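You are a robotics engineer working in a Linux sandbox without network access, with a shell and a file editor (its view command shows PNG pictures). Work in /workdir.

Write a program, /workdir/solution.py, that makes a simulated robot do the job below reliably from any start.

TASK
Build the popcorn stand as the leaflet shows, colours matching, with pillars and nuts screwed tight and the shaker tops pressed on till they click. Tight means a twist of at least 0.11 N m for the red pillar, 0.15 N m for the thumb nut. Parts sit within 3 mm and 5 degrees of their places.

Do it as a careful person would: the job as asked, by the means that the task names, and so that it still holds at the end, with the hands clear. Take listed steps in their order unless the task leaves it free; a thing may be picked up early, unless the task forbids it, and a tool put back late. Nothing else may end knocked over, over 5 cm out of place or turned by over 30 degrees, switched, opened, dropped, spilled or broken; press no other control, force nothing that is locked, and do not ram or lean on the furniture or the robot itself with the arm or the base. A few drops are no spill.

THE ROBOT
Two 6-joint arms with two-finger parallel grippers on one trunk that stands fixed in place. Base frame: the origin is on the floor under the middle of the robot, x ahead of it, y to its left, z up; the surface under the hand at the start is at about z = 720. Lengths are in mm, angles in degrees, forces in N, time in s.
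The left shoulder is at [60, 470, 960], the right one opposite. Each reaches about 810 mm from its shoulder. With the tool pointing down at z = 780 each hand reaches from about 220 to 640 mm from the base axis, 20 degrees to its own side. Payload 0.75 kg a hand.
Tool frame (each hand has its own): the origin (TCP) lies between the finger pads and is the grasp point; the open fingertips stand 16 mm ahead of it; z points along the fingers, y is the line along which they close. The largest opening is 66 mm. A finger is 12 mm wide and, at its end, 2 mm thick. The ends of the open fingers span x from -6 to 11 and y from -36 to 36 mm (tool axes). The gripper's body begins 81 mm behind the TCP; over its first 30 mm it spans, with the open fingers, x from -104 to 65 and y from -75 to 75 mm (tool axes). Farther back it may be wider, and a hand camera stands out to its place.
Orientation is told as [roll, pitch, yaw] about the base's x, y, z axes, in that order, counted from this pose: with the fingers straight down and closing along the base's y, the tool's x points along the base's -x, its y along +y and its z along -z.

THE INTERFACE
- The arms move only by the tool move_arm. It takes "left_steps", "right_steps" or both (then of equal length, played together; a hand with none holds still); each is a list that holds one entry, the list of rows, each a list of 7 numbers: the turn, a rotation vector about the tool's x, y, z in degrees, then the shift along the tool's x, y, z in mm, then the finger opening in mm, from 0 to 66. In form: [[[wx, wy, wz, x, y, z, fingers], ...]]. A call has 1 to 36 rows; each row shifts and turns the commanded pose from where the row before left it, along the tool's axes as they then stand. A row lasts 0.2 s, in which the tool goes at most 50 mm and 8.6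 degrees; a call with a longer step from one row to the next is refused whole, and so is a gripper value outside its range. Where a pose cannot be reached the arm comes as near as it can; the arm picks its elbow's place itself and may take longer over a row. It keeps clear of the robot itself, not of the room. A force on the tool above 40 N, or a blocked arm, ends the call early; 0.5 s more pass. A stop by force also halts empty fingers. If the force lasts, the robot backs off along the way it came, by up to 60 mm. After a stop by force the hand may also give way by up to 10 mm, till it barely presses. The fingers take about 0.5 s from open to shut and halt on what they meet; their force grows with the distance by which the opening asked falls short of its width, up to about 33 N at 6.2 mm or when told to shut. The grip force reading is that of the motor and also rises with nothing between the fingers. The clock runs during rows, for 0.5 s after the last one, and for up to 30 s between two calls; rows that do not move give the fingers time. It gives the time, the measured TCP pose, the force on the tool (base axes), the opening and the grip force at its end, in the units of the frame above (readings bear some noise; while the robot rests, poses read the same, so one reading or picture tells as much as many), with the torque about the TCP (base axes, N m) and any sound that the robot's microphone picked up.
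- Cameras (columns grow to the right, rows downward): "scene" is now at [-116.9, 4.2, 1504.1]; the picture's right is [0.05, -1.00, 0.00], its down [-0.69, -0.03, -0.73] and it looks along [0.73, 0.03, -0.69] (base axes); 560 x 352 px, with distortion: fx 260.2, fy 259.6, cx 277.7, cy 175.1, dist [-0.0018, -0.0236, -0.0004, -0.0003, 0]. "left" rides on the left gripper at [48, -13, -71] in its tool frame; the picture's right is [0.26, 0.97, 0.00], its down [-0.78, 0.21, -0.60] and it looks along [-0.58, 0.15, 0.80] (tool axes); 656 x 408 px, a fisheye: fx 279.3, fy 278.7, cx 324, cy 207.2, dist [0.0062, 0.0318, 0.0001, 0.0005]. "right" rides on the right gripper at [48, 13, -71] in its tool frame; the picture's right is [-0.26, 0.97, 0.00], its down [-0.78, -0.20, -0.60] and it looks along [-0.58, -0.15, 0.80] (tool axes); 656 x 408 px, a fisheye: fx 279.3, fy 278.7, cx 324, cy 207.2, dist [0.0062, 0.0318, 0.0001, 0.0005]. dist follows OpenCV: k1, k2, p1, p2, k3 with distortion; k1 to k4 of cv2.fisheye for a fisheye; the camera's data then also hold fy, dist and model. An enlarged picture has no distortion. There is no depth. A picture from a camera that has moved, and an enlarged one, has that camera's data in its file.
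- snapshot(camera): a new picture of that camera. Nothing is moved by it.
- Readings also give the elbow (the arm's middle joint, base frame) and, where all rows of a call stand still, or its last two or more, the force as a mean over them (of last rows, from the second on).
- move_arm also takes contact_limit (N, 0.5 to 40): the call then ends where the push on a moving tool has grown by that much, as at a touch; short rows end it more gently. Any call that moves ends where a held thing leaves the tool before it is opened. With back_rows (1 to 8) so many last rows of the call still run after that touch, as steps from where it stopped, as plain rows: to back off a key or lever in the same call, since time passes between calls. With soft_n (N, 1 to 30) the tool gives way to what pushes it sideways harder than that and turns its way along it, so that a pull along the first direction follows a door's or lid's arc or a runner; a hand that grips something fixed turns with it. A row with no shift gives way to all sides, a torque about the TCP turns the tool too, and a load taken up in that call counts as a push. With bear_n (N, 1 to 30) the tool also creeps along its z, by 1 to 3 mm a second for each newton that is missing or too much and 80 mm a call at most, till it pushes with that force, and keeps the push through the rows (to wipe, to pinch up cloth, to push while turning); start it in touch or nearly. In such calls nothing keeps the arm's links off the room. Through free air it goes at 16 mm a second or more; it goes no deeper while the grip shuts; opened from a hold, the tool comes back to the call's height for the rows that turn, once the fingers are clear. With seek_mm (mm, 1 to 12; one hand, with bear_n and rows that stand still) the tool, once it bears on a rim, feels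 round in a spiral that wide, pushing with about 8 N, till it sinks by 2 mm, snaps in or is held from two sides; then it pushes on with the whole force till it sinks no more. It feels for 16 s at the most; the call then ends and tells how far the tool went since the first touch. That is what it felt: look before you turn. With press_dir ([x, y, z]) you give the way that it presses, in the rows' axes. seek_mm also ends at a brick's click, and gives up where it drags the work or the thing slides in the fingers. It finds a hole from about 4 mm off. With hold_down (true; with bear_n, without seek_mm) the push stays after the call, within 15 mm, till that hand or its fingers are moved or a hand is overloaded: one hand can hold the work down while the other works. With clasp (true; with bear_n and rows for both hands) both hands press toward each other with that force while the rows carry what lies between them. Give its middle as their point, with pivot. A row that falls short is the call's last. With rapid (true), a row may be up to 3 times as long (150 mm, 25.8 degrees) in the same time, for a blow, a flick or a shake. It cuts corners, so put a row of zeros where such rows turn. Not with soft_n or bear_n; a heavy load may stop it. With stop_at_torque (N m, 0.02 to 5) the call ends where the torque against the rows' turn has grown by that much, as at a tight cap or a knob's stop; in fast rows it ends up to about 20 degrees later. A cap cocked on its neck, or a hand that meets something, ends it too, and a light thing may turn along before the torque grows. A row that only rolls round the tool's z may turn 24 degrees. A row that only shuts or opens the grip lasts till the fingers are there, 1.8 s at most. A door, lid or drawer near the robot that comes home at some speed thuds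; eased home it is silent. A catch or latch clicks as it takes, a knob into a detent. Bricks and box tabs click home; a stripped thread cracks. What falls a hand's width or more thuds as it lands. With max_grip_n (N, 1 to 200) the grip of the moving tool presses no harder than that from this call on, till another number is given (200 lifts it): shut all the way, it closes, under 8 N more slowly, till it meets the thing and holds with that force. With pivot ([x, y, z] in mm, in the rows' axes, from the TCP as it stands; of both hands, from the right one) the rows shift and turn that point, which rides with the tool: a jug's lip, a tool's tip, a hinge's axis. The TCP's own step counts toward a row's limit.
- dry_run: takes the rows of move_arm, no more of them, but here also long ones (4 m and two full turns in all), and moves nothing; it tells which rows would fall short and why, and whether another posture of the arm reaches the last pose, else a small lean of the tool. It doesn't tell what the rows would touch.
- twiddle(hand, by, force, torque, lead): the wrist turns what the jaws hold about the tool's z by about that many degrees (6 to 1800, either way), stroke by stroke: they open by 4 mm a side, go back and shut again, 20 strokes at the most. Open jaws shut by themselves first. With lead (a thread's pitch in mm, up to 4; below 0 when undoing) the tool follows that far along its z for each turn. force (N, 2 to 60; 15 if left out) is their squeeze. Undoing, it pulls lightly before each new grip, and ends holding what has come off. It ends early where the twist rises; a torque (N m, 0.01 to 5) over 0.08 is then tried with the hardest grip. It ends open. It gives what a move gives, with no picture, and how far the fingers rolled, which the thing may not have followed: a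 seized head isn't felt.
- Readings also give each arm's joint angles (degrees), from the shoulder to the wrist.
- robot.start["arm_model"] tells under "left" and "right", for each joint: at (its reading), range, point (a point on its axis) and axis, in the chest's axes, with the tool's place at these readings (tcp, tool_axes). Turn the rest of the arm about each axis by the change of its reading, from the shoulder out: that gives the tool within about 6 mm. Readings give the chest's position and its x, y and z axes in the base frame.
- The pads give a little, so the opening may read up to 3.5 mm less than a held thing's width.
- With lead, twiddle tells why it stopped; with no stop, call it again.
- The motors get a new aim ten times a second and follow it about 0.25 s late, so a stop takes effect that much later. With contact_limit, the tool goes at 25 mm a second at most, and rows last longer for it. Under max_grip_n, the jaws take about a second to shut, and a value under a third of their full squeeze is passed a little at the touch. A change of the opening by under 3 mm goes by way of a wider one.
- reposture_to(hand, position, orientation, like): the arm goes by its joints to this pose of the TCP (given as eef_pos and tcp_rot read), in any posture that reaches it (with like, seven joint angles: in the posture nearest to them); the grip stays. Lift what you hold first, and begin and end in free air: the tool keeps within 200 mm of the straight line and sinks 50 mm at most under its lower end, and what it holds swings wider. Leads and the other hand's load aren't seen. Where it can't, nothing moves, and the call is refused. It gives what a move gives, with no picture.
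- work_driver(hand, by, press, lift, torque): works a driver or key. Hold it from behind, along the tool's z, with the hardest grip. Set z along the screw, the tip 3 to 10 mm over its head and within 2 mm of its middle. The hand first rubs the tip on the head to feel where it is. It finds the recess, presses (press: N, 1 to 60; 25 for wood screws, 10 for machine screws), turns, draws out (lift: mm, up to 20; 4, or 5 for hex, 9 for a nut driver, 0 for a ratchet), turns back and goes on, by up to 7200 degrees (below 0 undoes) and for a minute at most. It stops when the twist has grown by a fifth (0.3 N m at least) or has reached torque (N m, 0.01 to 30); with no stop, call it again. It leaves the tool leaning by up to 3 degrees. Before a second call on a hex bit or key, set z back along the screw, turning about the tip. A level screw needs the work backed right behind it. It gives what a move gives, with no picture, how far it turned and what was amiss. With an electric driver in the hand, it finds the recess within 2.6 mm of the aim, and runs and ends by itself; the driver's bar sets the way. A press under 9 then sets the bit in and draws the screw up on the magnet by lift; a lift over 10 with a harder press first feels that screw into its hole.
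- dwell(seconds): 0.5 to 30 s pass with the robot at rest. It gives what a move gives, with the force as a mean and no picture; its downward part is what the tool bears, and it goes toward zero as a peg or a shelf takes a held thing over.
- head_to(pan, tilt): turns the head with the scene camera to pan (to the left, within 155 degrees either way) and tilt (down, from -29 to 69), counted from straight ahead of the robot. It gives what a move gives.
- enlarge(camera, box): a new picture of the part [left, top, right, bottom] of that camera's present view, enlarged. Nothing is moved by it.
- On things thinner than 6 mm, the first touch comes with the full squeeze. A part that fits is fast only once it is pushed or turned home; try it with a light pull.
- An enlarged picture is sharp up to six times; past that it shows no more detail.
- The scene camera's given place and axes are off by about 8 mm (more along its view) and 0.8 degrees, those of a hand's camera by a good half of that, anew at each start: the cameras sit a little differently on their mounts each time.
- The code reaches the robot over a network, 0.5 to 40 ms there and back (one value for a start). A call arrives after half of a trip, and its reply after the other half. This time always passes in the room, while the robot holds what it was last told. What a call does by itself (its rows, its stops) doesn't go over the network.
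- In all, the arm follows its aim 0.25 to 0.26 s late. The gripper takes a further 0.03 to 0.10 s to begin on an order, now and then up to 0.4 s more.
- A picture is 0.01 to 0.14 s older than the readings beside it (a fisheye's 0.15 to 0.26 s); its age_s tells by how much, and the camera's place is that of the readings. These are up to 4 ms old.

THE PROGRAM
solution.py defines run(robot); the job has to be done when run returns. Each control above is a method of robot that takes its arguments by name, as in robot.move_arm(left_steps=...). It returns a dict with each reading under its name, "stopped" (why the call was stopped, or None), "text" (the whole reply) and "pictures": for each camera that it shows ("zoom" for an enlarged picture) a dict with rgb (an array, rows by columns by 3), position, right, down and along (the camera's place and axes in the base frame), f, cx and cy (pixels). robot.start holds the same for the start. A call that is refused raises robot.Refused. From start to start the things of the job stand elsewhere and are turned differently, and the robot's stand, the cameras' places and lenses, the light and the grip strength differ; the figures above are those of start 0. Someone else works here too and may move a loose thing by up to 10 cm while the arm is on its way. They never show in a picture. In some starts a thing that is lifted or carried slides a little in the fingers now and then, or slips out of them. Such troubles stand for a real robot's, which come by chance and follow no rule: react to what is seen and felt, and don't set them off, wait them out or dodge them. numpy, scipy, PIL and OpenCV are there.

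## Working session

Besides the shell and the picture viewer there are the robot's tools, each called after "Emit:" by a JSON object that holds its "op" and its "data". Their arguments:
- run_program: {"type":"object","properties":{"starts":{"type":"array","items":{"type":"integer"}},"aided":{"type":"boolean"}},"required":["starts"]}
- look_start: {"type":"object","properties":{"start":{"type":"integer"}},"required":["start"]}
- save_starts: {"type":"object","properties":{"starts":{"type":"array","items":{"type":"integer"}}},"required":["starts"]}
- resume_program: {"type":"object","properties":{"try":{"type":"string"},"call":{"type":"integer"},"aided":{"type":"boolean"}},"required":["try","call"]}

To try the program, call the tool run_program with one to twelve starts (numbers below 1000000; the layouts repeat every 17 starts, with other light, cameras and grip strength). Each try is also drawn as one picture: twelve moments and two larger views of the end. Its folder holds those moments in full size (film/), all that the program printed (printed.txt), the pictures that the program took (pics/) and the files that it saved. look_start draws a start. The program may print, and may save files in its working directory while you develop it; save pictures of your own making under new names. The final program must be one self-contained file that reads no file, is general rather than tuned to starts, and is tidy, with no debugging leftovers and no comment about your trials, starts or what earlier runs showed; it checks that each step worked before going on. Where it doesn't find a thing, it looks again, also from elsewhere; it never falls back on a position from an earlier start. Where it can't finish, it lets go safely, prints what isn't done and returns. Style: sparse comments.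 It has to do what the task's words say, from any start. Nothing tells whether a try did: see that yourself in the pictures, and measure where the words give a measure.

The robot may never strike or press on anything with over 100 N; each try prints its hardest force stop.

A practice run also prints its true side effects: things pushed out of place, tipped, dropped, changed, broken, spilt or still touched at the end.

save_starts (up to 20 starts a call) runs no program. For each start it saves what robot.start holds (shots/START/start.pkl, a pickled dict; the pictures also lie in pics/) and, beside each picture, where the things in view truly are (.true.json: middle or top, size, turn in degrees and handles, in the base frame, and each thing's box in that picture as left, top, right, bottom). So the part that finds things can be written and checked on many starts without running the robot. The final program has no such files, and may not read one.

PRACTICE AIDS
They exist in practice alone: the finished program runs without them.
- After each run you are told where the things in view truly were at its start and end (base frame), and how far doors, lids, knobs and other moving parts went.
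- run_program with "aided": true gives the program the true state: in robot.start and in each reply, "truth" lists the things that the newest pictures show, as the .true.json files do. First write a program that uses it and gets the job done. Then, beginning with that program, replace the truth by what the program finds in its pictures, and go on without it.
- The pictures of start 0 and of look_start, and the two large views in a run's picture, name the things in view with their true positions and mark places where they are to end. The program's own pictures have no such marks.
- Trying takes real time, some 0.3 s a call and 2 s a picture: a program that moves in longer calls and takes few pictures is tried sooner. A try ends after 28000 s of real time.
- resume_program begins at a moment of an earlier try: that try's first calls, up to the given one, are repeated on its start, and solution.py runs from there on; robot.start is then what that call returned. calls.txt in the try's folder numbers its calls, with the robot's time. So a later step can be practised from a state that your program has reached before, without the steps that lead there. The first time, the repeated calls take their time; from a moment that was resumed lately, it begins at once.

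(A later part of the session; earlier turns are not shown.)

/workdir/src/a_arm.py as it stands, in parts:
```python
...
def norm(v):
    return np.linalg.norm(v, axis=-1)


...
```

Emit:
{"op": "run_program", "data": {"starts": [1092,1094,1095,1096,1099,1103,1104,1098,1101,1097]}}

```text
start 1092: the program ran to its end; ended at 1754 s after 1457 calls; force stops 0; side effects: none; picture: runs/051_start1092/film.png
truly, at the start (base frame, mm): popcorn stand base middle [530.0, -5.0, 736.0], turned -90.0 degrees; tub rack middle [558.0, 295.0, 749.0], turned -90.0 degrees; popcorn sign middle [658.0, 295.0, 775.0], turned -90.0 degrees; blue striped popcorn tub middle [598.0, -489.0, 744.0], turned 5.0 degrees; salt shaker middle [651.0, -59.0, 753.0], turned 98.0 degrees; yellow striped popcorn tub middle [654.0, -537.0, 763.0], turned 109.0 degrees; cheese shaker middle [375.0, -392.0, 753.0], turned 54.0 degrees; red striped popcorn tub middle [360.0, -480.0, 763.0], turned -18.0 degrees; chilli shaker middle [363.0, -221.0, 753.0], turned -107.0 degrees; red pillar middle [382.0, 330.0, 751.0], turned 141.0 degrees; red pillar middle [726.0, 245.0, 751.0], turned -146.0 degrees; thumb nut middle [415.0, -41.0, 730.0], turned -147.0 degrees; blue shaker top middle [306.0, 28.0, 728.0], turned 61.0 degrees; yellow shaker top middle [654.0, -355.0, 737.0], turned 49.0 degrees; red shaker top middle [495.0, -265.0, 737.0], turned -41.0 degrees; green parts board middle [550.0, -305.0, 724.0], turned -90.0 degrees
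truly, at the end (base frame, mm): popcorn stand base middle [295.0, -20.0, 736.0], turned -91.0 degrees; tub rack middle [324.0, -21.0, 788.0], turned -90.0 degrees; popcorn sign middle [358.0, -22.0, 820.0], turned -91.0 degrees; blue striped popcorn tub middle [317.0, 46.0, 783.0], turned 59.0 degrees; salt shaker middle [243.0, 46.0, 765.0], turned -171.0 degrees; yellow striped popcorn tub middle [316.0, -22.0, 783.0], turned 174.0 degrees; cheese shaker middle [242.0, -20.0, 765.0], turned 123.0 degrees; red striped popcorn tub middle [316.0, -86.0, 783.0], turned 39.0 degrees; chilli shaker middle [241.0, -85.0, 765.0], turned -88.0 degrees; thumb nut middle [316.0, -140.0, 802.0], turned 114.0 degrees; red pillar middle [316.0, -140.0, 771.0], turned -58.0 degrees; thumb nut middle [318.0, 98.0, 802.0], turned -105.0 degrees; blue shaker top middle [243.0, 46.0, 796.0], turned 70.0 degrees; yellow shaker top middle [242.0, -20.0, 796.0], turned 109.0 degrees; red shaker top middle [241.0, -85.0, 796.0], turned -2.0 degrees

start 1094: the program ran to its end; ended at 1722 s after 1427 calls; force stops 0; side effects: none; picture: runs/051_start1094/film.png
truly, at the start (base frame, mm): popcorn stand base middle [450.0, 17.0, 736.0], turned 180.0 degrees; tub rack middle [558.0, 295.0, 749.0], turned -90.0 degrees; popcorn sign middle [658.0, 295.0, 775.0], turned -90.0 degrees; blue striped popcorn tub middle [639.0, -195.0, 772.0], turned -93.0 degrees; salt shaker middle [366.0, -127.0, 753.0], turned -133.0 degrees; yellow striped popcorn tub middle [299.0, -349.0, 763.0], turned 86.0 degrees; cheese shaker middle [646.0, -355.0, 762.0], turned 138.0 degrees; red striped popcorn tub middle [480.0, -420.0, 772.0], turned 82.0 degrees; chilli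 shaker middle [786.0, -308.0, 753.0], turned -41.0 degrees; red pillar middle [478.0, 176.0, 760.0], turned 173.0 degrees; thumb nut middle [417.0, 460.0, 730.0], turned 39.0 degrees; red pillar middle [640.0, 133.0, 751.0], turned -56.0 degrees; blue shaker top middle [651.0, -500.0, 728.0], turned 71.0 degrees; yellow shaker top middle [650.0, -77.0, 728.0], turned -167.0 degrees; red shaker top middle [344.0, -244.0, 728.0], turned -142.0 degrees; grey parts board middle [550.0, 295.0, 733.0], turned -90.0 degrees
truly, at the end (base frame, mm): popcorn stand base middle [314.0, -17.0, 736.0], turned -93.0 degrees; tub rack middle [343.0, -18.0, 788.0], turned -93.0 degrees; popcorn sign middle [377.0, -20.0, 820.0], turned -93.0 degrees; blue striped popcorn tub middle [339.0, 49.0, 783.0], turned -62.0 degrees; salt shaker middle [264.0, 52.0, 765.0], turned 35.0 degrees; yellow striped popcorn tub middle [336.0, -19.0, 783.0], turned -159.0 degrees; cheese shaker middle [261.0, -13.0, 765.0], turned -175.0 degrees; red striped popcorn tub middle [332.0, -83.0, 783.0], turned 131.0 degrees; chilli shaker middle [258.0, -79.0, 765.0], turned 126.0 degrees; thumb nut middle [342.0, 101.0, 802.0], turned 94.0 degrees; red pillar middle [330.0, -136.0, 771.0], turned 71.0 degrees; thumb nut middle [330.0, -136.0, 802.0], turned 33.0 degrees; blue shaker top middle [264.0, 52.0, 796.0], turned 127.0 degrees; yellow shaker top middle [261.0, -13.0, 796.0], turned 129.0 degrees; red shaker top middle [258.0, -79.0, 796.0], turned -125.0 degrees

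start 1095: the program ran to its end; ended at 1674 s after 1438 calls; force stops 0; side effects: none; picture: runs/051_start1095/film.png
truly, at the start (base frame, mm): popcorn stand base middle [537.0, 1.0, 736.0], turned -81.0 degrees; tub rack middle [558.0, 295.0, 749.0], turned -90.0 degrees; popcorn sign middle [658.0, 295.0, 775.0], turned -90.0 degrees; blue striped popcorn tub middle [786.0, -392.0, 763.0], turned 174.0 degrees; salt shaker middle [564.0, -495.0, 739.0], turned -178.0 degrees; yellow striped popcorn tub middle [611.0, -344.0, 772.0], turned -150.0 degrees; cheese shaker middle [420.0, -526.0, 753.0], turned -94.0 degrees; red striped popcorn tub middle [448.0, -248.0, 772.0], turned -129.0 degrees; chilli shaker middle [581.0, -187.0, 762.0], turned -128.0 degrees; red pillar middle [439.0, 468.0, 751.0], turned -133.0 degrees; thumb nut middle [376.0, 90.0, 730.0], turned 2.0 degrees; red pillar middle [478.0, 350.0, 760.0], turned -96.0 degrees; thumb nut middle [391.0, 402.0, 730.0], turned -136.0 degrees; blue shaker top middle [347.0, -428.0, 728.0], turned -11.0 degrees; yellow shaker top middle [349.0, -214.0, 728.0], turned 94.0 degrees; red shaker top middle [323.0, -362.0, 728.0], turned 173.0 degrees
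truly, at the end (base frame, mm): popcorn stand base middle [307.0, -29.0, 736.0], turned -89.0 degrees; tub rack middle [336.0, -29.0, 788.0], turned -89.0 degrees; popcorn sign middle [370.0, -30.0, 820.0], turned -90.0 degrees; blue striped popcorn tub middle [326.0, 37.0, 783.0], turned -84.0 degrees; salt shaker middle [253.0, 37.0, 765.0], turned 3.0 degrees; yellow striped popcorn tub middle [327.0, -28.0, 783.0], turned -106.0 degrees; cheese shaker middle [254.0, -29.0, 765.0], turned 36.0 degrees; red striped popcorn tub middle [329.0, -94.0, 783.0], turned -126.0 degrees; chilli shaker middle [255.0, -95.0, 765.0], turned -88.0 degrees; red pillar middle [327.0, 90.0, 771.0], turned -103.0 degrees; thumb nut middle [330.0, -148.0, 802.0], turned -55.0 degrees; red pillar middle [330.0, -148.0, 771.0], turned 174.0 degrees; thumb nut middle [327.0, 90.0, 802.0], turned -151.0 degrees; blue shaker top middle [253.0, 37.0, 796.0], turned 48.0 degrees; yellow shaker top middle [254.0, -29.0, 796.0], turned 143.0 degrees; red shaker top middle [255.0, -95.0, 796.0], turned -97.0 degrees

start 1096: the program ran to its end; ended at 1637 s after 1430 calls; force stops 0; side effects: none; picture: runs/051_start1096/film.png
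truly, at the start (base frame, mm): popcorn stand base middle [538.0, 1.0, 736.0], turned -90.0 degrees; tub rack middle [589.0, 304.0, 749.0], turned -92.0 degrees; popcorn sign middle [690.0, 301.0, 775.0], turned -92.0 degrees; blue striped popcorn tub middle [332.0, -351.0, 763.0], turned -106.0 degrees; salt shaker middle [671.0, -478.0, 753.0], turned -131.0 degrees; yellow striped popcorn tub middle [595.0, -339.0, 772.0], turned 16.0 degrees; cheese shaker middle [483.0, -231.0, 762.0], turned 42.0 degrees; red striped popcorn tub middle [446.0, -419.0, 772.0], turned -105.0 degrees; chilli shaker middle [327.0, 39.0, 753.0], turned 22.0 degrees; red pillar middle [456.0, 421.0, 760.0], turned -119.0 degrees; thumb nut middle [376.0, 249.0, 730.0], turned 2.0 degrees; red pillar middle [363.0, 379.0, 751.0], turned -36.0 degrees; thumb nut middle [371.0, -59.0, 730.0], turned -167.0 degrees; yellow shaker top middle [598.0, -203.0, 737.0], turned 37.0 degrees; red shaker top middle [297.0, -98.0, 728.0], turned -35.0 degrees; grey parts board middle [581.0, 305.0, 733.0], turned -92.0 degrees
truly, at the end (base frame, mm): popcorn stand base middle [318.0, -18.0, 736.0], turned -89.0 degrees; tub rack middle [348.0, -18.0, 788.0], turned -89.0 degrees; popcorn sign middle [383.0, -17.0, 820.0], turned -89.0 degrees; blue striped popcorn tub middle [337.0, 47.0, 783.0], turned -41.0 degrees; salt shaker middle [264.0, 48.0, 765.0], turned 31.0 degrees; yellow striped popcorn tub middle [341.0, -18.0, 783.0], turned 69.0 degrees; cheese shaker middle [266.0, -19.0, 765.0], turned 74.0 degrees; red striped popcorn tub middle [343.0, -83.0, 783.0], turned -54.0 degrees; chilli shaker middle [267.0, -85.0, 765.0], turned 14.0 degrees; thumb nut middle [337.0, 101.0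, 802.0], turned 66.0 degrees; red pillar middle [343.0, -136.0, 771.0], turned -169.0 degrees; thumb nut middle [343.0, -136.0, 802.0], turned -49.0 degrees; blue shaker top middle [264.0, 48.0, 796.0], turned 35.0 degrees; yellow shaker top middle [266.0, -19.0, 796.0], turned 138.0 degrees; red shaker top middle [267.0, -85.0, 796.0], turned -54.0 degrees

start 1099: the program ran to its end; ended at 1685 s after 1391 calls; force stops 0; side effects: none; picture: runs/051_start1099/film.png
truly, at the start (base frame, mm): popcorn stand base middle [537.0, -15.0, 736.0], turned -93.0 degrees; tub rack middle [558.0, 295.0, 749.0], turned -90.0 degrees; popcorn sign middle [658.0, 295.0, 775.0], turned -90.0 degrees; blue striped popcorn tub middle [421.0, -282.0, 772.0], turned -117.0 degrees; salt shaker middle [519.0, -202.0, 762.0], turned -48.0 degrees; yellow striped popcorn tub middle [792.0, -298.0, 763.0], turned -34.0 degrees; cheese shaker middle [369.0, -365.0, 753.0], turned 103.0 degrees; red striped popcorn tub middle [599.0, -359.0, 772.0], turned -42.0 degrees; chilli shaker middle [371.0, 31.0, 753.0], turned 158.0 degrees; red pillar middle [366.0, 368.0, 732.0], turned -89.0 degrees; thumb nut middle [359.0, 221.0, 730.0], turned 14.0 degrees; red pillar middle [366.0, 424.0, 751.0], turned -80.0 degrees; thumb nut middle [474.0, 416.0, 739.0], turned -104.0 degrees; blue shaker top middle [350.0, -165.0, 728.0], turned -140.0 degrees; yellow shaker top middle [605.0, -506.0, 728.0], turned 4.0 degrees; red shaker top middle [486.0, -526.0, 728.0], turned 50.0 degrees
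truly, at the end (base frame, mm): popcorn stand base middle [308.0, -34.0, 736.0], turned -90.0 degrees; tub rack middle [338.0, -35.0, 788.0], turned -91.0 degrees; popcorn sign middle [372.0, -36.0, 820.0], turned -91.0 degrees; blue striped popcorn tub middle [332.0, 32.0, 783.0], turned -86.0 degrees; salt shaker middle [255.0, 32.0, 765.0], turned -141.0 degrees; yellow striped popcorn tub middle [331.0, -33.0, 783.0], turned 24.0 degrees; cheese shaker middle [256.0, -33.0, 765.0], turned 153.0 degrees; red striped popcorn tub middle [330.0, -101.0, 783.0], turned 0.0 degrees; chilli shaker middle [255.0, -99.0, 765.0], turned -163.0 degrees; red pillar middle [329.0, -153.0, 771.0], turned -127.0 degrees; thumb nut middle [330.0, -153.0, 802.0], turned -4.0 degrees; thumb nut middle [331.0, 85.0, 802.0], turned -57.0 degrees; blue shaker top middle [255.0, 32.0, 796.0], turned -110.0 degrees; yellow shaker top middle [256.0, -33.0, 796.0], turned 73.0 degrees; red shaker top middle [255.0, -99.0, 796.0], turned 140.0 degrees

start 1103: the program ran to its end; ended at 1614 s after 1356 calls; force stops 0; side effects: none; picture: runs/051_start1103/film.png
truly, at the start (base frame, mm): popcorn stand base middle [553.0, -88.0, 736.0], turned -92.0 degrees; tub rack middle [556.0, 200.0, 749.0], turned -90.0 degrees; popcorn sign middle [657.0, 200.0, 775.0], turned -90.0 degrees; blue striped popcorn tub middle [724.0, -584.0, 763.0], turned -104.0 degrees; salt shaker middle [734.0, -407.0, 753.0], turned -23.0 degrees; yellow striped popcorn tub middle [285.0, -332.0, 763.0], turned 44.0 degrees; cheese shaker middle [618.0, -412.0, 762.0], turned 52.0 degrees; red striped popcorn tub middle [365.0, -312.0, 745.0], turned -56.0 degrees; chilli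 shaker middle [614.0, -286.0, 762.0], turned -30.0 degrees; red pillar middle [393.0, 309.0, 751.0], turned 171.0 degrees; thumb nut middle [419.0, 45.0, 730.0], turned -70.0 degrees; red pillar middle [433.0, 162.0, 760.0], turned -98.0 degrees; thumb nut middle [375.0, 98.0, 730.0], turned 117.0 degrees; blue shaker top middle [393.0, -600.0, 728.0], turned 180.0 degrees; yellow shaker top middle [522.0, -432.0, 737.0], turned -78.0 degrees; red shaker top middle [307.0, -112.0, 728.0], turned 86.0 degrees
truly, at the end (base frame, mm): popcorn stand base middle [287.0, -32.0, 736.0], turned -100.0 degrees; tub rack middle [315.0, -38.0, 788.0], turned -100.0 degrees; popcorn sign middle [349.0, -45.0, 820.0], turned -100.0 degrees; blue striped popcorn tub middle [320.0, 28.0, 783.0], turned -60.0 degrees; salt shaker middle [247.0, 42.0, 765.0], turned -82.0 degrees; yellow striped popcorn tub middle [307.0, -37.0, 783.0], turned 128.0 degrees; cheese shaker middle [234.0, -22.0, 765.0], turned 102.0 degrees; red striped popcorn tub middle [296.0, -100.0, 783.0], turned -86.0 degrees; chilli shaker middle [223.0, -87.0, 765.0], turned 1.0 degrees; thumb nut middle [288.0, -153.0, 802.0], turned -9.0 degrees; red pillar middle [288.0, -153.0, 771.0], turned 112.0 degrees; thumb nut middle [329.0, 81.0, 802.0], turned -177.0 degrees; blue shaker top middle [247.0, 42.0, 796.0], turned -90.0 degrees; yellow shaker top middle [234.0, -22.0, 796.0], turned -7.0 degrees; red shaker top middle [223.0, -87.0, 796.0], turned 96.0 degrees

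start 1104: the program ran to its end; ended at 1649 s after 1378 calls; force stops 0; side effects: none; picture: runs/051_start1104/film.png
truly, at the start (base frame, mm): popcorn stand base middle [475.0, -12.0, 736.0], turned -6.0 degrees; tub rack middle [558.0, 295.0, 749.0], turned -90.0 degrees; popcorn sign middle [658.0, 295.0, 775.0], turned -90.0 degrees; blue striped popcorn tub middle [768.0, -367.0, 763.0], turned 90.0 degrees; salt shaker middle [355.0, -338.0, 753.0], turned 32.0 degrees; yellow striped popcorn tub middle [512.0, -358.0, 772.0], turned 137.0 degrees; cheese shaker middle [447.0, -480.0, 753.0], turned -116.0 degrees; red striped popcorn tub middle [682.0, -347.0, 772.0], turned 175.0 degrees; chilli shaker middle [324.0, -195.0, 753.0], turned -87.0 degrees; red pillar middle [470.0, 412.0, 760.0], turned 131.0 degrees; thumb nut middle [430.0, 468.0, 730.0], turned -52.0 degrees; red pillar middle [356.0, 395.0, 732.0], turned -95.0 degrees; thumb nut middle [408.0, 162.0, 735.0], turned 114.0 degrees; blue shaker top middle [606.0, -354.0, 737.0], turned 131.0 degrees; yellow shaker top middle [622.0, -151.0, 728.0], turned 96.0 degrees; red shaker top middle [595.0, -428.0, 737.0], turned 80.0 degrees
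truly, at the end (base frame, mm): popcorn stand base middle [308.0, -27.0, 736.0], turned -93.0 degrees; tub rack middle [338.0, -29.0, 788.0], turned -93.0 degrees; popcorn sign middle [372.0, -31.0, 820.0], turned -93.0 degrees; blue striped popcorn tub middle [334.0, 36.0, 783.0], turned -33.0 degrees; salt shaker middle [258.0, 42.0, 765.0], turned 94.0 degrees; yellow striped popcorn tub middle [331.0, -29.0, 783.0], turned -179.0 degrees; cheese shaker middle [256.0, -23.0, 765.0], turned -30.0 degrees; red striped popcorn tub middle [326.0, -94.0, 783.0], turned -153.0 degrees; chilli shaker middle [251.0, -89.0, 765.0], turned -31.0 degrees; thumb nut middle [336.0, 91.0, 802.0], turned -7.0 degrees; red pillar middle [324.0, -147.0, 771.0], turned 70.0 degrees; thumb nut middle [324.0, -147.0, 802.0], turned -113.0 degrees; blue shaker top middle [258.0, 42.0, 796.0], turned -171.0 degrees; yellow shaker top middle [256.0, -23.0, 796.0], turned -137.0 degrees; red shaker top middle [251.0, -89.0, 796.0], turned 180.0 degrees

start 1098: the program ran to its end; ended at 1627 s after 1400 calls; force stops 0; side effects: none; picture: runs/051_start1098/film.png
truly, at the start (base frame, mm): popcorn stand base middle [557.0, -3.0, 736.0], turned -90.0 degrees; tub rack middle [558.0, 295.0, 749.0], turned -90.0 degrees; popcorn sign middle [658.0, 295.0, 775.0], turned -90.0 degrees; blue striped popcorn tub middle [475.0, -190.0, 772.0], turned -74.0 degrees; salt shaker middle [738.0, -484.0, 753.0], turned -66.0 degrees; yellow striped popcorn tub middle [426.0, -296.0, 772.0], turned -161.0 degrees; cheese shaker middle [607.0, -374.0, 762.0], turned -94.0 degrees; red striped popcorn tub middle [763.0, -291.0, 763.0], turned 78.0 degrees; chilli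 shaker middle [631.0, -176.0, 762.0], turned 11.0 degrees; red pillar middle [364.0, 216.0, 751.0], turned 116.0 degrees; thumb nut middle [356.0, 95.0, 730.0], turned 16.0 degrees; red pillar middle [465.0, 270.0, 760.0], turned -97.0 degrees; thumb nut middle [463.0, 348.0, 739.0], turned 89.0 degrees; blue shaker top middle [561.0, -447.0, 733.0], turned 44.0 degrees; yellow shaker top middle [338.0, -368.0, 728.0], turned 17.0 degrees; red shaker top middle [354.0, -173.0, 728.0], turned 75.0 degrees
truly, at the end (base frame, mm): popcorn stand base middle [313.0, -21.0, 736.0], turned -92.0 degrees; tub rack middle [343.0, -23.0, 788.0], turned -92.0 degrees; popcorn sign middle [377.0, -25.0, 820.0], turned -92.0 degrees; blue striped popcorn tub middle [337.0, 45.0, 783.0], turned -82.0 degrees; salt shaker middle [263.0, 46.0, 765.0], turned -13.0 degrees; yellow striped popcorn tub middle [333.0, -23.0, 783.0], turned -78.0 degrees; cheese shaker middle [261.0, -19.0, 765.0], turned 154.0 degrees; red striped popcorn tub middle [333.0, -89.0, 783.0], turned 158.0 degrees; chilli shaker middle [258.0, -85.0, 765.0], turned -50.0 degrees; red pillar middle [330.0, -141.0, 771.0], turned 144.0 degrees; thumb nut middle [330.0, -141.0, 802.0], turned 166.0 degrees; thumb nut middle [340.0, 97.0, 802.0], turned 25.0 degrees; blue shaker top middle [263.0, 46.0, 796.0], turned 131.0 degrees; yellow shaker top middle [261.0, -19.0, 796.0], turned 95.0 degrees; red shaker top middle [258.0, -85.0, 796.0], turned 104.0 degrees

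start 1101: the program ran to its end; ended at 1695 s after 1471 calls; force stops 0; side effects: none; picture: runs/051_start1101/film.png
truly, at the start (base frame, mm): popcorn stand base middle [553.0, -9.0, 736.0], turned -82.0 degrees; tub rack middle [558.0, 295.0, 749.0], turned -90.0 degrees; popcorn sign middle [658.0, 295.0, 775.0], turned -90.0 degrees; blue striped popcorn tub middle [702.0, -508.0, 763.0], turned -126.0 degrees; salt shaker middle [381.0, -122.0, 753.0], turned -134.0 degrees; yellow striped popcorn tub middle [308.0, -301.0, 763.0], turned 26.0 degrees; cheese shaker middle [744.0, -361.0, 739.0], turned -90.0 degrees; red striped popcorn tub middle [449.0, -287.0, 772.0], turned 158.0 degrees; chilli shaker middle [760.0, -283.0, 753.0], turned -120.0 degrees; red pillar middle [446.0, 449.0, 751.0], turned 72.0 degrees; thumb nut middle [375.0, 111.0, 730.0], turned 37.0 degrees; red pillar middle [385.0, 58.0, 751.0], turned 136.0 degrees; thumb nut middle [401.0, -14.0, 730.0], turned 149.0 degrees; blue shaker top middle [545.0, -307.0, 737.0], turned 121.0 degrees; yellow shaker top middle [457.0, -495.0, 728.0], turned -179.0 degrees; red shaker top middle [565.0, -517.0, 728.0], turned -51.0 degrees
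truly, at the end (base frame, mm): popcorn stand base middle [311.0, -26.0, 736.0], turned -86.0 degrees; tub rack middle [340.0, -24.0, 788.0], turned -86.0 degrees; popcorn sign middle [374.0, -23.0, 820.0], turned -86.0 degrees; blue striped popcorn tub middle [328.0, 40.0, 783.0], turned -64.0 degrees; salt shaker middle [254.0, 37.0, 765.0], turned -70.0 degrees; yellow striped popcorn tub middle [332.0, -23.0, 783.0], turned -101.0 degrees; cheese shaker middle [258.0, -29.0, 765.0], turned -37.0 degrees; red striped popcorn tub middle [336.0, -90.0, 783.0], turned 175.0 degrees; chilli shaker middle [263.0, -95.0, 765.0], turned -87.0 degrees; red pillar middle [325.0, 94.0, 771.0], turned 114.0 degrees; thumb nut middle [325.0, 94.0, 802.0], turned 27.0 degrees; red pillar middle [341.0, -143.0, 771.0], turned -129.0 degrees; thumb nut middle [341.0, -143.0, 802.0], turned -60.0 degrees; blue shaker top middle [254.0, 37.0, 796.0], turned 174.0 degrees; yellow shaker top middle [258.0, -29.0, 796.0], turned -55.0 degrees; red shaker top middle [263.0, -95.0, 796.0], turned 43.0 degrees

start 1097: the program ran to its end; ended at 1599 s after 1339 calls; force stops 0; side effects: none; picture: runs/051_start1097/film.png
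truly, at the start (base frame, mm): popcorn stand base middle [443.0, 8.0, 736.0], turned -175.0 degrees; tub rack middle [558.0, 295.0, 749.0], turned -90.0 degrees; popcorn sign middle [658.0, 295.0, 775.0], turned -90.0 degrees; blue striped popcorn tub middle [496.0, -393.0, 772.0], turned -20.0 degrees; salt shaker middle [557.0, -501.0, 753.0], turned 16.0 degrees; yellow striped popcorn tub middle [624.0, -186.0, 772.0], turned 30.0 degrees; cheese shaker middle [365.0, -141.0, 753.0], turned 165.0 degrees; red striped popcorn tub middle [781.0, -267.0, 763.0], turned 177.0 degrees; chilli shaker middle [632.0, 44.0, 753.0], turned 61.0 degrees; red pillar middle [365.0, 265.0, 732.0], turned -93.0 degrees; thumb nut middle [377.0, 170.0, 730.0], turned -95.0 degrees; red pillar middle [430.0, 422.0, 760.0], turned 58.0 degrees; thumb nut middle [450.0, 237.0, 739.0], turned -27.0 degrees; blue shaker top middle [453.0, -147.0, 728.0], turned -169.0 degrees; yellow shaker top middle [471.0, -207.0, 737.0], turned 93.0 degrees; red shaker top middle [403.0, -300.0, 735.0], turned 116.0 degrees
truly, at the end (base frame, mm): popcorn stand base middle [315.0, -33.0, 736.0], turned -91.0 degrees; tub rack middle [345.0, -33.0, 788.0], turned -91.0 degrees; popcorn sign middle [379.0, -34.0, 820.0], turned -91.0 degrees; blue striped popcorn tub middle [340.0, 33.0, 783.0], turned 28.0 degrees; salt shaker middle [264.0, 35.0, 765.0], turned -15.0 degrees; yellow striped popcorn tub middle [338.0, -32.0, 783.0], turned 27.0 degrees; cheese shaker middle [262.0, -32.0, 765.0], turned -136.0 degrees; red striped popcorn tub middle [335.0, -98.0, 783.0], turned 115.0 degrees; chilli shaker middle [261.0, -97.0, 765.0], turned 10.0 degrees; red pillar middle [335.0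, -152.0, 771.0], turned -145.0 degrees; thumb nut middle [335.0, -152.0, 802.0], turned -94.0 degrees; thumb nut middle [339.0, 86.0, 802.0], turned -2.0 degrees; blue shaker top middle [264.0, 35.0, 796.0], turned -141.0 degrees; yellow shaker top middle [262.0, -32.0, 796.0], turned 132.0 degrees; red shaker top middle [261.0, -97.0, 796.0], turned 117.0 degrees
```

```bash
cd /workdir; for d in runs/051_*; do echo "$d: printed=[$(cat $d/printed.txt | head -5)]  clicks=$(grep -ci click $d/calls.txt) thud=$(grep -ci thud $d/calls.txt) crack=$(grep -ci crack $d/calls.txt)"; done; ls runs/051_start1092; head -c 1500 runs/051_start1092/calls.txt; echo; sed -n 400,420p runs/051_start1092/calls.txt | cut -c1-300
```

```text
runs/051_start1092: printed=[]  clicks=0 thud=0 crack=0
runs/051_start1094: printed=[]  clicks=0 thud=0 crack=0
runs/051_start1095: printed=[]  clicks=0 thud=0 crack=0
runs/051_start1096: printed=[]  clicks=0 thud=0 crack=0
runs/051_start1097: printed=[]  clicks=0 thud=0 crack=0
runs/051_start1098: printed=[]  clicks=0 thud=0 crack=0
runs/051_start1099: printed=[]  clicks=0 thud=0 crack=0
runs/051_start1101: printed=[]  clicks=0 thud=0 crack=0
runs/051_start1103: printed=[]  clicks=0 thud=0 crack=0
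runs/051_start1104: printed=[]  clicks=0 thud=0 crack=0
calls.txt
film
film.png
pics
printed.txt
solution.py
1 0.8 s reposture_to
2 4.3 s move_arm
3 5.0 s reposture_to
4 7.0 s move_arm
5 8.1 s head_to
6 9.2 s dwell
7 9.2 s snapshot
8 9.2 s enlarge
9 9.2 s enlarge
10 9.3 s enlarge
11 9.3 s enlarge
12 9.3 s enlarge
13 9.4 s enlarge
14 9.4 s enlarge
15 9.4 s enlarge
16 20.2 s move_arm
17 20.9 s move_arm
18 20.9 s snapshot
19 23.7 s move_arm
20 24.4 s move_arm
21 24.5 s snapshot
22 28.0 s move_arm
23 28.8 s move_arm
24 29.5 s move_arm
25 29.5 s snapshot
26 30.3 s reposture_to
27 37.8 s move_arm
28 38.5 s move_arm
29 39.2 s move_arm
30 39.2 s snapshot
31 42.8 s move_arm
32 43.5 s move_arm
33 43.6 s snapshot
34 47.4 s move_arm
35 48.1 s move_arm
36 48.1 s snapshot
37 51.7 s move_arm
38 52.4 s move_arm
39 53.1 s move_arm
40 53.2 s snapshot
41 56.1 s move_arm
42 56.9 s move_arm
43 56.9 s snapshot
44 61.7 s move_arm
45 62.4 s move_arm
46 62.4 s snapshot
47 68.2 s move_arm
48 74.2 s move_arm
49 74.9 s move_arm
50 74.9 s snapshot
51 78.2 s move_arm
52 78.9 s move_arm
53 79.7 s move_arm
54 79.7 s snapshot
55 82.7 s move_arm
56 83.4 s move_arm
57 83.4 s snapshot
58 88.8 s move_arm
59 89.5 s move_arm
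60 90.3 s move_arm
61 90.3 s snapshot
62 93.7 s move_arm
63 94.5 s move_arm
64 94.5 s snapshot
65 98.5 s move_arm
66 99.2 s move_arm
67 99.2 s snapshot
68 103.6 s move_arm
69 104.3 s move_arm
70 105.0 s move_arm
71 105.1 s snapshot
72 110.0 s move_arm
73 110.8 s move_arm
74 110.8 s snapshot
75 114.4 s move_arm
76 115.1 s move_arm
77 115.1 s snapshot
78 123.7 s move_arm
79 124.7 s head_to
80 125.7 s d
400 541.1 s move_arm
401 541.9 s move_arm
402 543.0 s move_arm
403 544.7 s move_arm
404 550.3 s move_arm
405 552.9 s move_arm
406 553.6 s move_arm
407 553.6 s snapshot
408 555.5 s move_arm
409 556.2 s move_arm
410 556.2 s snapshot
411 557.5 s move_arm
412 558.2 s move_arm
413 558.2 s snapshot
414 559.4 s move_arm
415 560.9 s move_arm
416 561.6 s move_arm
417 562.3 s move_arm
418 563.5 s move_arm
419 565.8 s move_arm
420 566.5 s move_arm
```

View /workdir/runs/051_start1092/film.png

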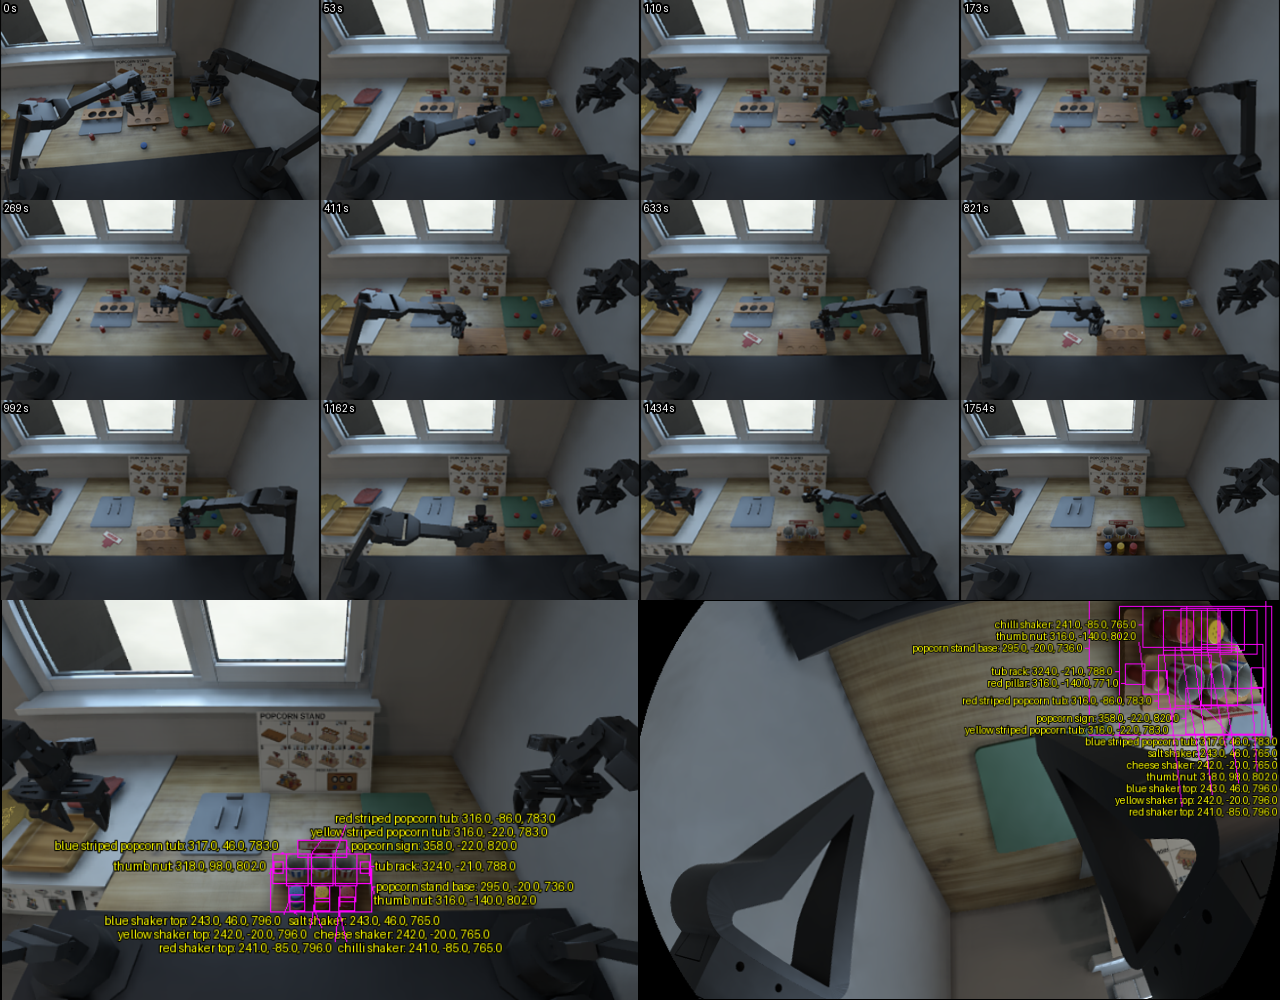

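```bash
cd /workdir && export OMP_NUM_THREADS=1 && sed -n '/^Seat\|^SEATS\|^STUDS\|^POCKETS/,+8p' src/b_shapes.py src/d_plan.py | head -60; cat > ends.py <<'EOF'
import numpy as np, sys
E = {
1092: "295 -20 -91; 324 -21; 358 -22; 317 46; 316 -22; 316 -86; 243 46; 242 -20; 241 -85; 318 98; 316 -140",
1094: "314 -17 -93; 343 -18; 377 -20; 339 49; 336 -19; 332 -83; 264 52; 261 -13; 258 -79; 342 101; 330 -136",
1095: "307 -29 -89; 336 -29; 370 -30; 326 37; 327 -28; 329 -94; 253 37; 254 -29; 255 -95; 327 90; 330 -148",
1096: "318 -18 -89; 348 -18; 383 -17; 337 47; 341 -18; 343 -83; 264 48; 266 -19; 267 -85; 337 101; 343 -136",
1099: "308 -34 -90; 338 -35; 372 -36; 332 32; 331 -33; 330 -101; 255 32; 256 -33; 255 -99; 331 85; 330 -153",
1103: "287 -32 -100; 315 -38; 349 -45; 320 28; 307 -37; 296 -100; 247 42; 234 -22; 223 -87; 329 81; 288 -153",
1104: "308 -27 -93; 338 -29; 372 -31; 334 36; 331 -29; 326 -94; 258 42; 256 -23; 251 -89; 336 91; 324 -147",
1098: "313 -21 -92; 343 -23; 377 -25; 337 45; 333 -23; 333 -89; 263 46; 261 -19; 258 -85; 340 97; 330 -141",
1101: "311 -26 -86; 340 -24; 374 -23; 328 40; 332 -23; 336 -90; 254 37; 258 -29; 263 -95; 325 94; 341 -143",
1097: "315 -33 -91; 345 -33; 379 -34; 340 33; 338 -32; 335 -98; 264 35; 262 -32; 261 -97; 339 86; 335 -152"}
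np.set_printoptions(precision=1, suppress=True, linewidth=200)
L=[]
for k,s in E.items():
    rows=[np.array(r.split(),float) for r in s.split(';')]
    P=np.array([r[:2] for r in rows])
    o=(P[-1]+P[-2])/2; y=(P[-2]-P[-1]); y/=np.linalg.norm(y); x=np.array([y[1],-y[0]])
    L.append((P-o)@np.c_[x,y])
L=np.array(L); ideal=np.array([[-22,0],[7.5,0],[41.5,0],[0,66],[0,0],[0,-66],[-75,66],[-75,0],[-75,-66],[0,119],[0,-119]])
print(L.mean(0).T)
for k,l in zip(E,L): print(k, np.linalg.norm(l-ideal,axis=1))
EOF
python ends.py
```

```text
POCKETS = {'blue': -66.0, 'yellow': 0.0, 'red': 66.0}
STUDS = {'left': -119.0, 'right': 119.0}
POCKET_Y, STUD_Y, SLOT_Y = -53.0, 22.0, 42.0

BASE = Plate(oblong(-135, -82.5, 135, 82.5, 12), 0, 20, floor=12,
             holes=[circle(x, POCKET_Y, 20) for x in POCKETS.values()])
RACK = Plate(oblong(-133, -38, 133, 54, 12), 0, 8,
             holes=[*(circle(x, 0, 27.35) for x in POCKETS.values()),
                    *(circle(x, 0, 3.9, 12) for x in STUDS.values()),
Seat = namedtuple('Seat', 'place side guide entry rest')
SEATS = {
    **{f'{s} pillar': Seat(vec(x, STUD_Y, 20), s, 'base', 11, 4.2) for s, x in STUDS.items()},
    'rack': Seat(vec(0, STUD_Y, 64.5), 'left', 'base', 18, 0),
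    **{f'{s} nut': Seat(vec(x, STUD_Y, 72.5), s, 'rack', 10, 6) for s, x in STUDS.items()},
    'sign': Seat(vec(0, STUD_Y + SLOT_Y, 54.5), 'left', 'rack', 18, 0),
    **{f'{c} tub': Seat(vec(x, STUD_Y, 20), 'right', 'rack', 53, 0) for c, x in POCKETS.items()},
    **{f'{c} shaker': Seat(vec(x, POCKET_Y, 12), 'right', 'base', 8, 0)
       for c, x in POCKETS.items()},
[[ -22.     7.5   41.7   -0.1   -0.3   -0.4  -74.8  -74.7  -75.    -0.     0. ]
 [   0.    -0.4   -1.1   65.7   -0.2  -65.7   66.3    0.5  -65.3  118.9 -118.9]]
1092 [0.8 0.5 0.8 1.1 1.4 1.1 0.6 0.4 1.4 0.  0. ]
1094 [0.6 0.5 0.6 0.7 1.5 0.8 0.5 0.7 0.7 0.3 0.3]
1095 [0.6 0.1 1.5 1.7 1.8 1.  1.  1.1 1.1 0.  0. ]
1096 [0.1 0.9 1.6 2.  1.1 1.4 1.6 1.1 0.5 0.5 0.5]
1099 [0.5 1.  1.8 1.2 1.1 1.  0.8 0.8 0.7 0.  0. ]
1103 [0.3 1.1 1.9 1.  1.8 1.5 1.  1.2 1.1 0.2 0.2]
1104 [0.1 0.8 1.1 2.  1.4 0.7 0.5 1.5 1.4 0.2 0.2]
1098 [0.1 0.9 1.4 1.3 2.2 1.3 1.1 0.9 0.7 0.1 0.1]
1101 [0.1 0.5 1.4 1.5 1.8 1.5 0.8 0.6 0.6 0.2 0.2]
1097 [0.4 0.5 0.6 1.9 1.4 1.3 1.2 0.3 0.7 0.  0. ]
```

```bash
cd /workdir && ls runs/051_start1092/film; ls runs/051_start1092/pics | tail -5; for d in runs/051_*; do echo "$d $(ls $d/pics/*.png | wc -l) $(ls $d/pics/*.png | tail -1)"; done
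```

```text
00_0s.png
01_53s.png
02_110s.png
03_173s.png
04_269s.png
05_411s.png
06_633s.png
07_821s.png
08_992s.png
09_1162s.png
10_1434s.png
11_1754s.png
990_left.png
994_right.json
994_right.png
997_right.json
997_right.png
runs/051_start1092 263 runs/051_start1092/pics/997_right.png
runs/051_start1094 255 runs/051_start1094/pics/999_right.png
runs/051_start1095 239 runs/051_start1095/pics/996_right.png
runs/051_start1096 254 runs/051_start1096/pics/997_right.png
runs/051_start1097 227 runs/051_start1097/pics/981_right.png
runs/051_start1098 245 runs/051_start1098/pics/997_right.png
runs/051_start1099 250 runs/051_start1099/pics/980_right.png
runs/051_start1101 270 runs/051_start1101/pics/997_right.png
runs/051_start1103 241 runs/051_start1103/pics/997_right.png
runs/051_start1104 237 runs/051_start1104/pics/992_right.png
```

```bash
cd /workdir && cat > lastpics.py <<'EOF'
import glob, sys, os, cv2, numpy as np
tiles=[]
for d in sorted(glob.glob(f'runs/{sys.argv[1]}_*')):
    f=max(glob.glob(d+'/pics/*_right.png'), key=lambda p:int(os.path.basename(p).split('_')[0]))
    im=cv2.imread(f); im=np.uint8(255*(im/255)**0.7)
    im=cv2.resize(im,(525,326),interpolation=cv2.INTER_AREA)
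    cv2.putText(im,d[-4:],(5,20),0,0.7,(0,255,255),2); tiles.append(im)
while len(tiles)%3: tiles.append(tiles[0]*0)
cv2.imwrite('v/ends_%s.png'%sys.argv[1],np.vstack([np.hstack(tiles[i:i+3]) for i in range(0,len(tiles),3)]))
EOF
python lastpics.py 051
```

```text
(no output)
```

View /workdir/v/ends_051.png

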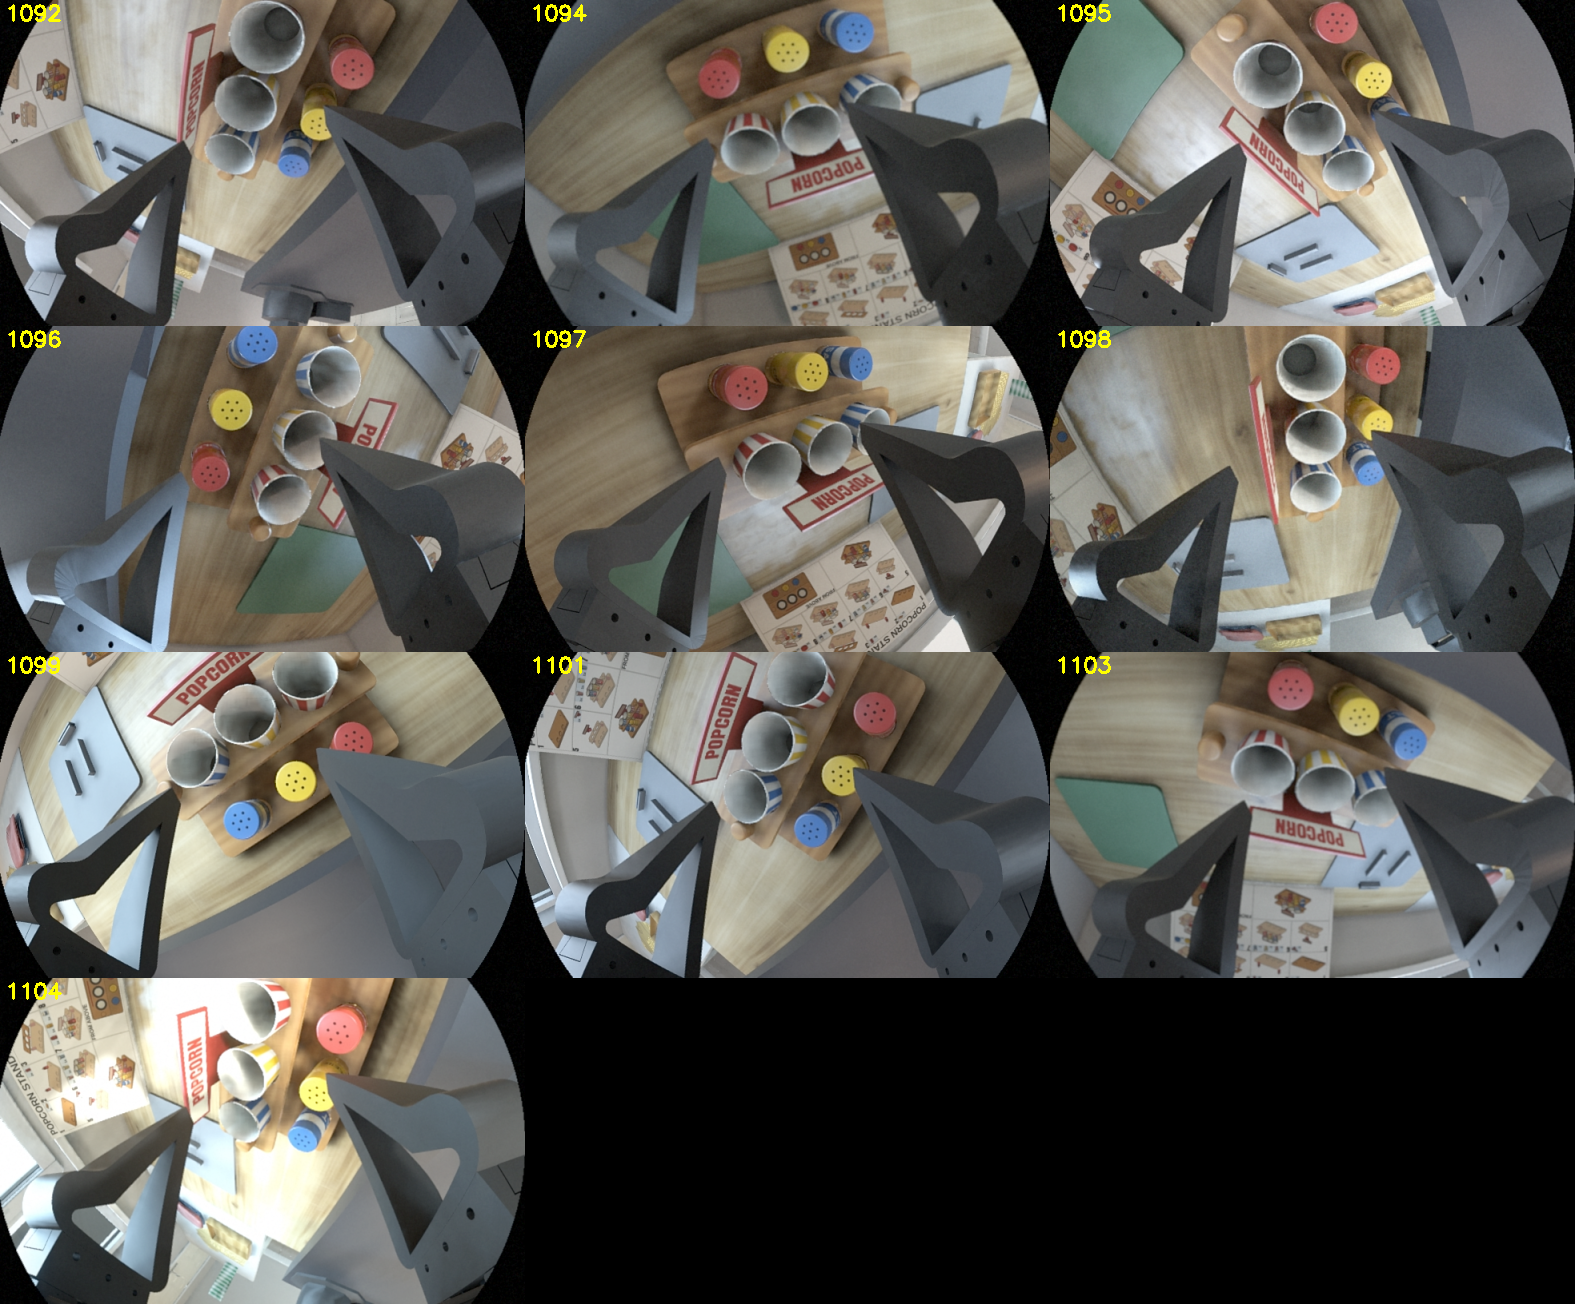

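```bash
cd /workdir
cat src/dbg.py; grep -n -i "setback" runs/050_*/printed.txt | cut -c1-200
```

```text
import pickle, time, sys, traceback, base64
LOG = open('log.txt', 'w'); REC = open('rec.pkl', 'wb'); T0 = time.time()
np.set_printoptions(precision=2, suppress=True, linewidth=220)
G = dict(n=0, t=0, truth=[], setbacks=[])
def log(*a): print(*a, file=LOG, flush=True)
KNOWN = ('stopped', 'text', 't', 'truth', 'pictures', 'chest position', 'chest axes', 'head pan, tilt')
SH = dict(BASE=BASE, RACK=RACK, SIGN=SIGN, BOARD=BOARD, LEAFLET=LEAFLET, PILLAR=PILLAR, NUT=NUT, TUB=TUB, SHAKER=SHAKER, TOP=TOP)
TN = {'blue tub': 'blue striped', 'red tub': 'red striped', 'yellow tub': 'yellow striped', 'blue shaker': 'salt', 'yellow shaker': 'cheese', 'red shaker': 'chilli', 'blue top': 'blue shaker top', 'red top': 'red shaker top', 'yellow top': 'yellow shaker top'}
def pack(x):
    if isinstance(x, Thing):
        s = next((k for k in SH if SH[k] is x.shape), None) or tuple(np.r_[x.shape.middle - x.shape.half, x.shape.middle + x.shape.half])
        return {'T': (x.name, s, x.p, x.R, x.colour)}
    if isinstance(x, View): return {'V': x.id}
    if isinstance(x, Grasp): return {'G': pack(list(x))}
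    if isinstance(x, dict): return {k: pack(v) for k, v in x.items()}
    if isinstance(x, (list, tuple)): return [pack(v) for v in x]
    return x
def unpack(x):
    if isinstance(x, dict):
        if 'T' in x and len(x) == 1:
            n, s, p, R, c = x['T']; return Thing(n, SH[s] if isinstance(s, str) else Block(*s), p, R, c)
        if 'G' in x: return Grasp(*unpack(x['G']))
        return {k: unpack(v) for k, v in x.items()}
    return [unpack(v) for v in x] if isinstance(x, list) else x
def rec(kind, **k): pickle.dump(pack(dict(k, kind=kind, n=G['n'])), REC); REC.flush()
def true_of(thing):
    c = [t for t in G['truth'] if TN.get(thing.name, thing.name.split()[-1]) in t['name']]
    return min(c, key=lambda t: norm(thing.middle - t['centre'])) if c else None
def err(thing):
    t = true_of(thing)
    if not t: return ''
    d = thing.middle + 5.5 * Z * (thing.shape is BASE) - t['centre']
    return 'ERR %s tilt %s' % (d.round(1), t['tilt']) + (' yaw %.1f' % wrap(heading(thing.R[:, 0]) - t['yaw']) if isinstance(thing.shape, Plate) else '')
def log_move(A, n):
    r = A.reply; f = sys._getframe(2); names = []
    while f and len(names) < 2:
        if f.f_code.co_name not in ('follow', 'send', 'move'): names.append(f.f_code.co_name)
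        f = f.f_back
    x = {k: v for k, v in r.items() if k not in KNOWN and not k.startswith(('left_', 'right_')) and 'joints allow' not in k and k != 'stops so far'}
    log('    .', G['n'], A.side[0], '<'.join(names), n, 't', r['t'], 'p', A.p.round(1), 'z', np.degrees(A.R[:2, 2]).round(1), 'q6 %.0f' % A.q[5], 'F', A.force, 'T', A.torque, 'w', A.width, r[A.side + '_grasp_force'], r['stopped'] or '', x or '')
    rec('move', side=A.side, who=names, aim=A.aim, raw=A.raw, bias=A.bias, force=A.force, torque=A.torque, p=A.p, R=A.R, width=A.width)
def log_view(view, A):
    view.id = G['n']
    if A: rec('view', side=A.side, raw=A.raw, eye=view.eye, Rc=view.R, p=A.p, R=A.R, width=A.width, errors=A.errors, truth=G['truth'])
    else:
        cv2.imwrite('top%d.png' % view.id, view.rgb[..., ::-1]); rec('top', eye=view.eye, Rc=view.R, f=view.focus[0], c=view.centre, truth=G['truth'])
def log_calibration(B, shots, top, base, scores):
    log('  calibrated', scores, base.p, err(base)); rec('cal', top=top, eye=top.eye, Rc=top.R, base=base, shots=[s[2] for s in shots], errors=[a.errors for a in B.arms])
def log_spot(B, views, thing, known, area, found, score):
    log('  spot', G['n'], thing.name, '%.2f' % score, found.middle.round(1), 'tilt %.0f' % found.tilt, err(found))
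    rec('spot', views=views, thing=thing, known=known, area=area, found=found, score=score, true=true_of(found))
def log_fit(B, views, thing, spread, known, options, found, score):
    who = sys._getframe(2).f_code.co_name
    log('   fit', G['n'], who, thing.name, '%.2f' % score, 'd', (found.middle - thing.middle).round(1), 'r', rotvec(found.R @ thing.R.T).round(1), err(found))
    rec('fit', who=who, views=views, thing=thing, spread=spread, known=known, options=options, found=found, score=score, true=true_of(found))
def log_setback(B, e):
    log('SETBACK', G['n'], e); G['setbacks'].append('%d %s' % (G['n'], e))
    if len(G['setbacks']) > G.get('most', 8): raise KeyboardInterrupt
def log_step(B, *a):
    log('STEP', G['n'], 't', G['t'], 'real', round(time.time() - T0), *a)
    rec('state', step=a, B={k: v for k, v in vars(B).items() if k not in ('robot', 'arms', 'left', 'right', 'takers', 'pans', 'get_bearings', 'build')},
        arms=[{k: v for k, v in vars(A).items() if k not in ('robot', 'reply')} for A in B.arms])
    if a[-1] == G.get('until'): raise KeyboardInterrupt
class Counted:
    def __init__(s, robot): s.r = robot; s.start = dict(robot.start); s.Refused = robot.Refused; G['truth'] = s.start.get('truth', [])
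    def __getattr__(s, k):
        def call(**kw):
            r = getattr(s.r, k)(**kw); G['n'] += 1; G['t'] = r.get('t', G['t']); G['truth'] = r.get('truth', []); return r
        return call
real_run, real_init = run, Builder.__init__
def run(robot):
    robot = Counted(robot)
    if G.get('state'):
        S = unpack(pickle.loads(base64.b64decode(G['state']))); G['n'] = S['n']
        robot.start['pictures'] = {s: dict(right=X, down=Y, along=Z) for s in ('left', 'right')}
        if 'left_eef_pos' not in robot.start: robot.start.update({k: v for k, v in robot.dwell(seconds=0.5).items() if k != 'pictures'})
        def init(B, r):
            real_init(B, r); vars(B).update(S['B']); B.things = Known(B.things)
            for A, a in zip(B.arms, S['arms']): vars(A).update(a, adrift=True)
            def get_bearings(): pass
            B.get_bearings = get_bearings
            if G.get('test'): B.build = lambda: G['test'](B)
        Builder.__init__ = init
    elif G.get('test'): Builder.build = G['test']
    try: real_run(robot)
    except KeyboardInterrupt: pass
    except Exception: log(traceback.format_exc()); print(traceback.format_exc()[-300:])
    log('END', G['n'], G['t'], round(time.time() - T0), 'MB', __import__('resource').getrusage(0).ru_maxrss // 1024, 'cpu', round(time.process_time())); print('t', G['t'], G['setbacks'])
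```

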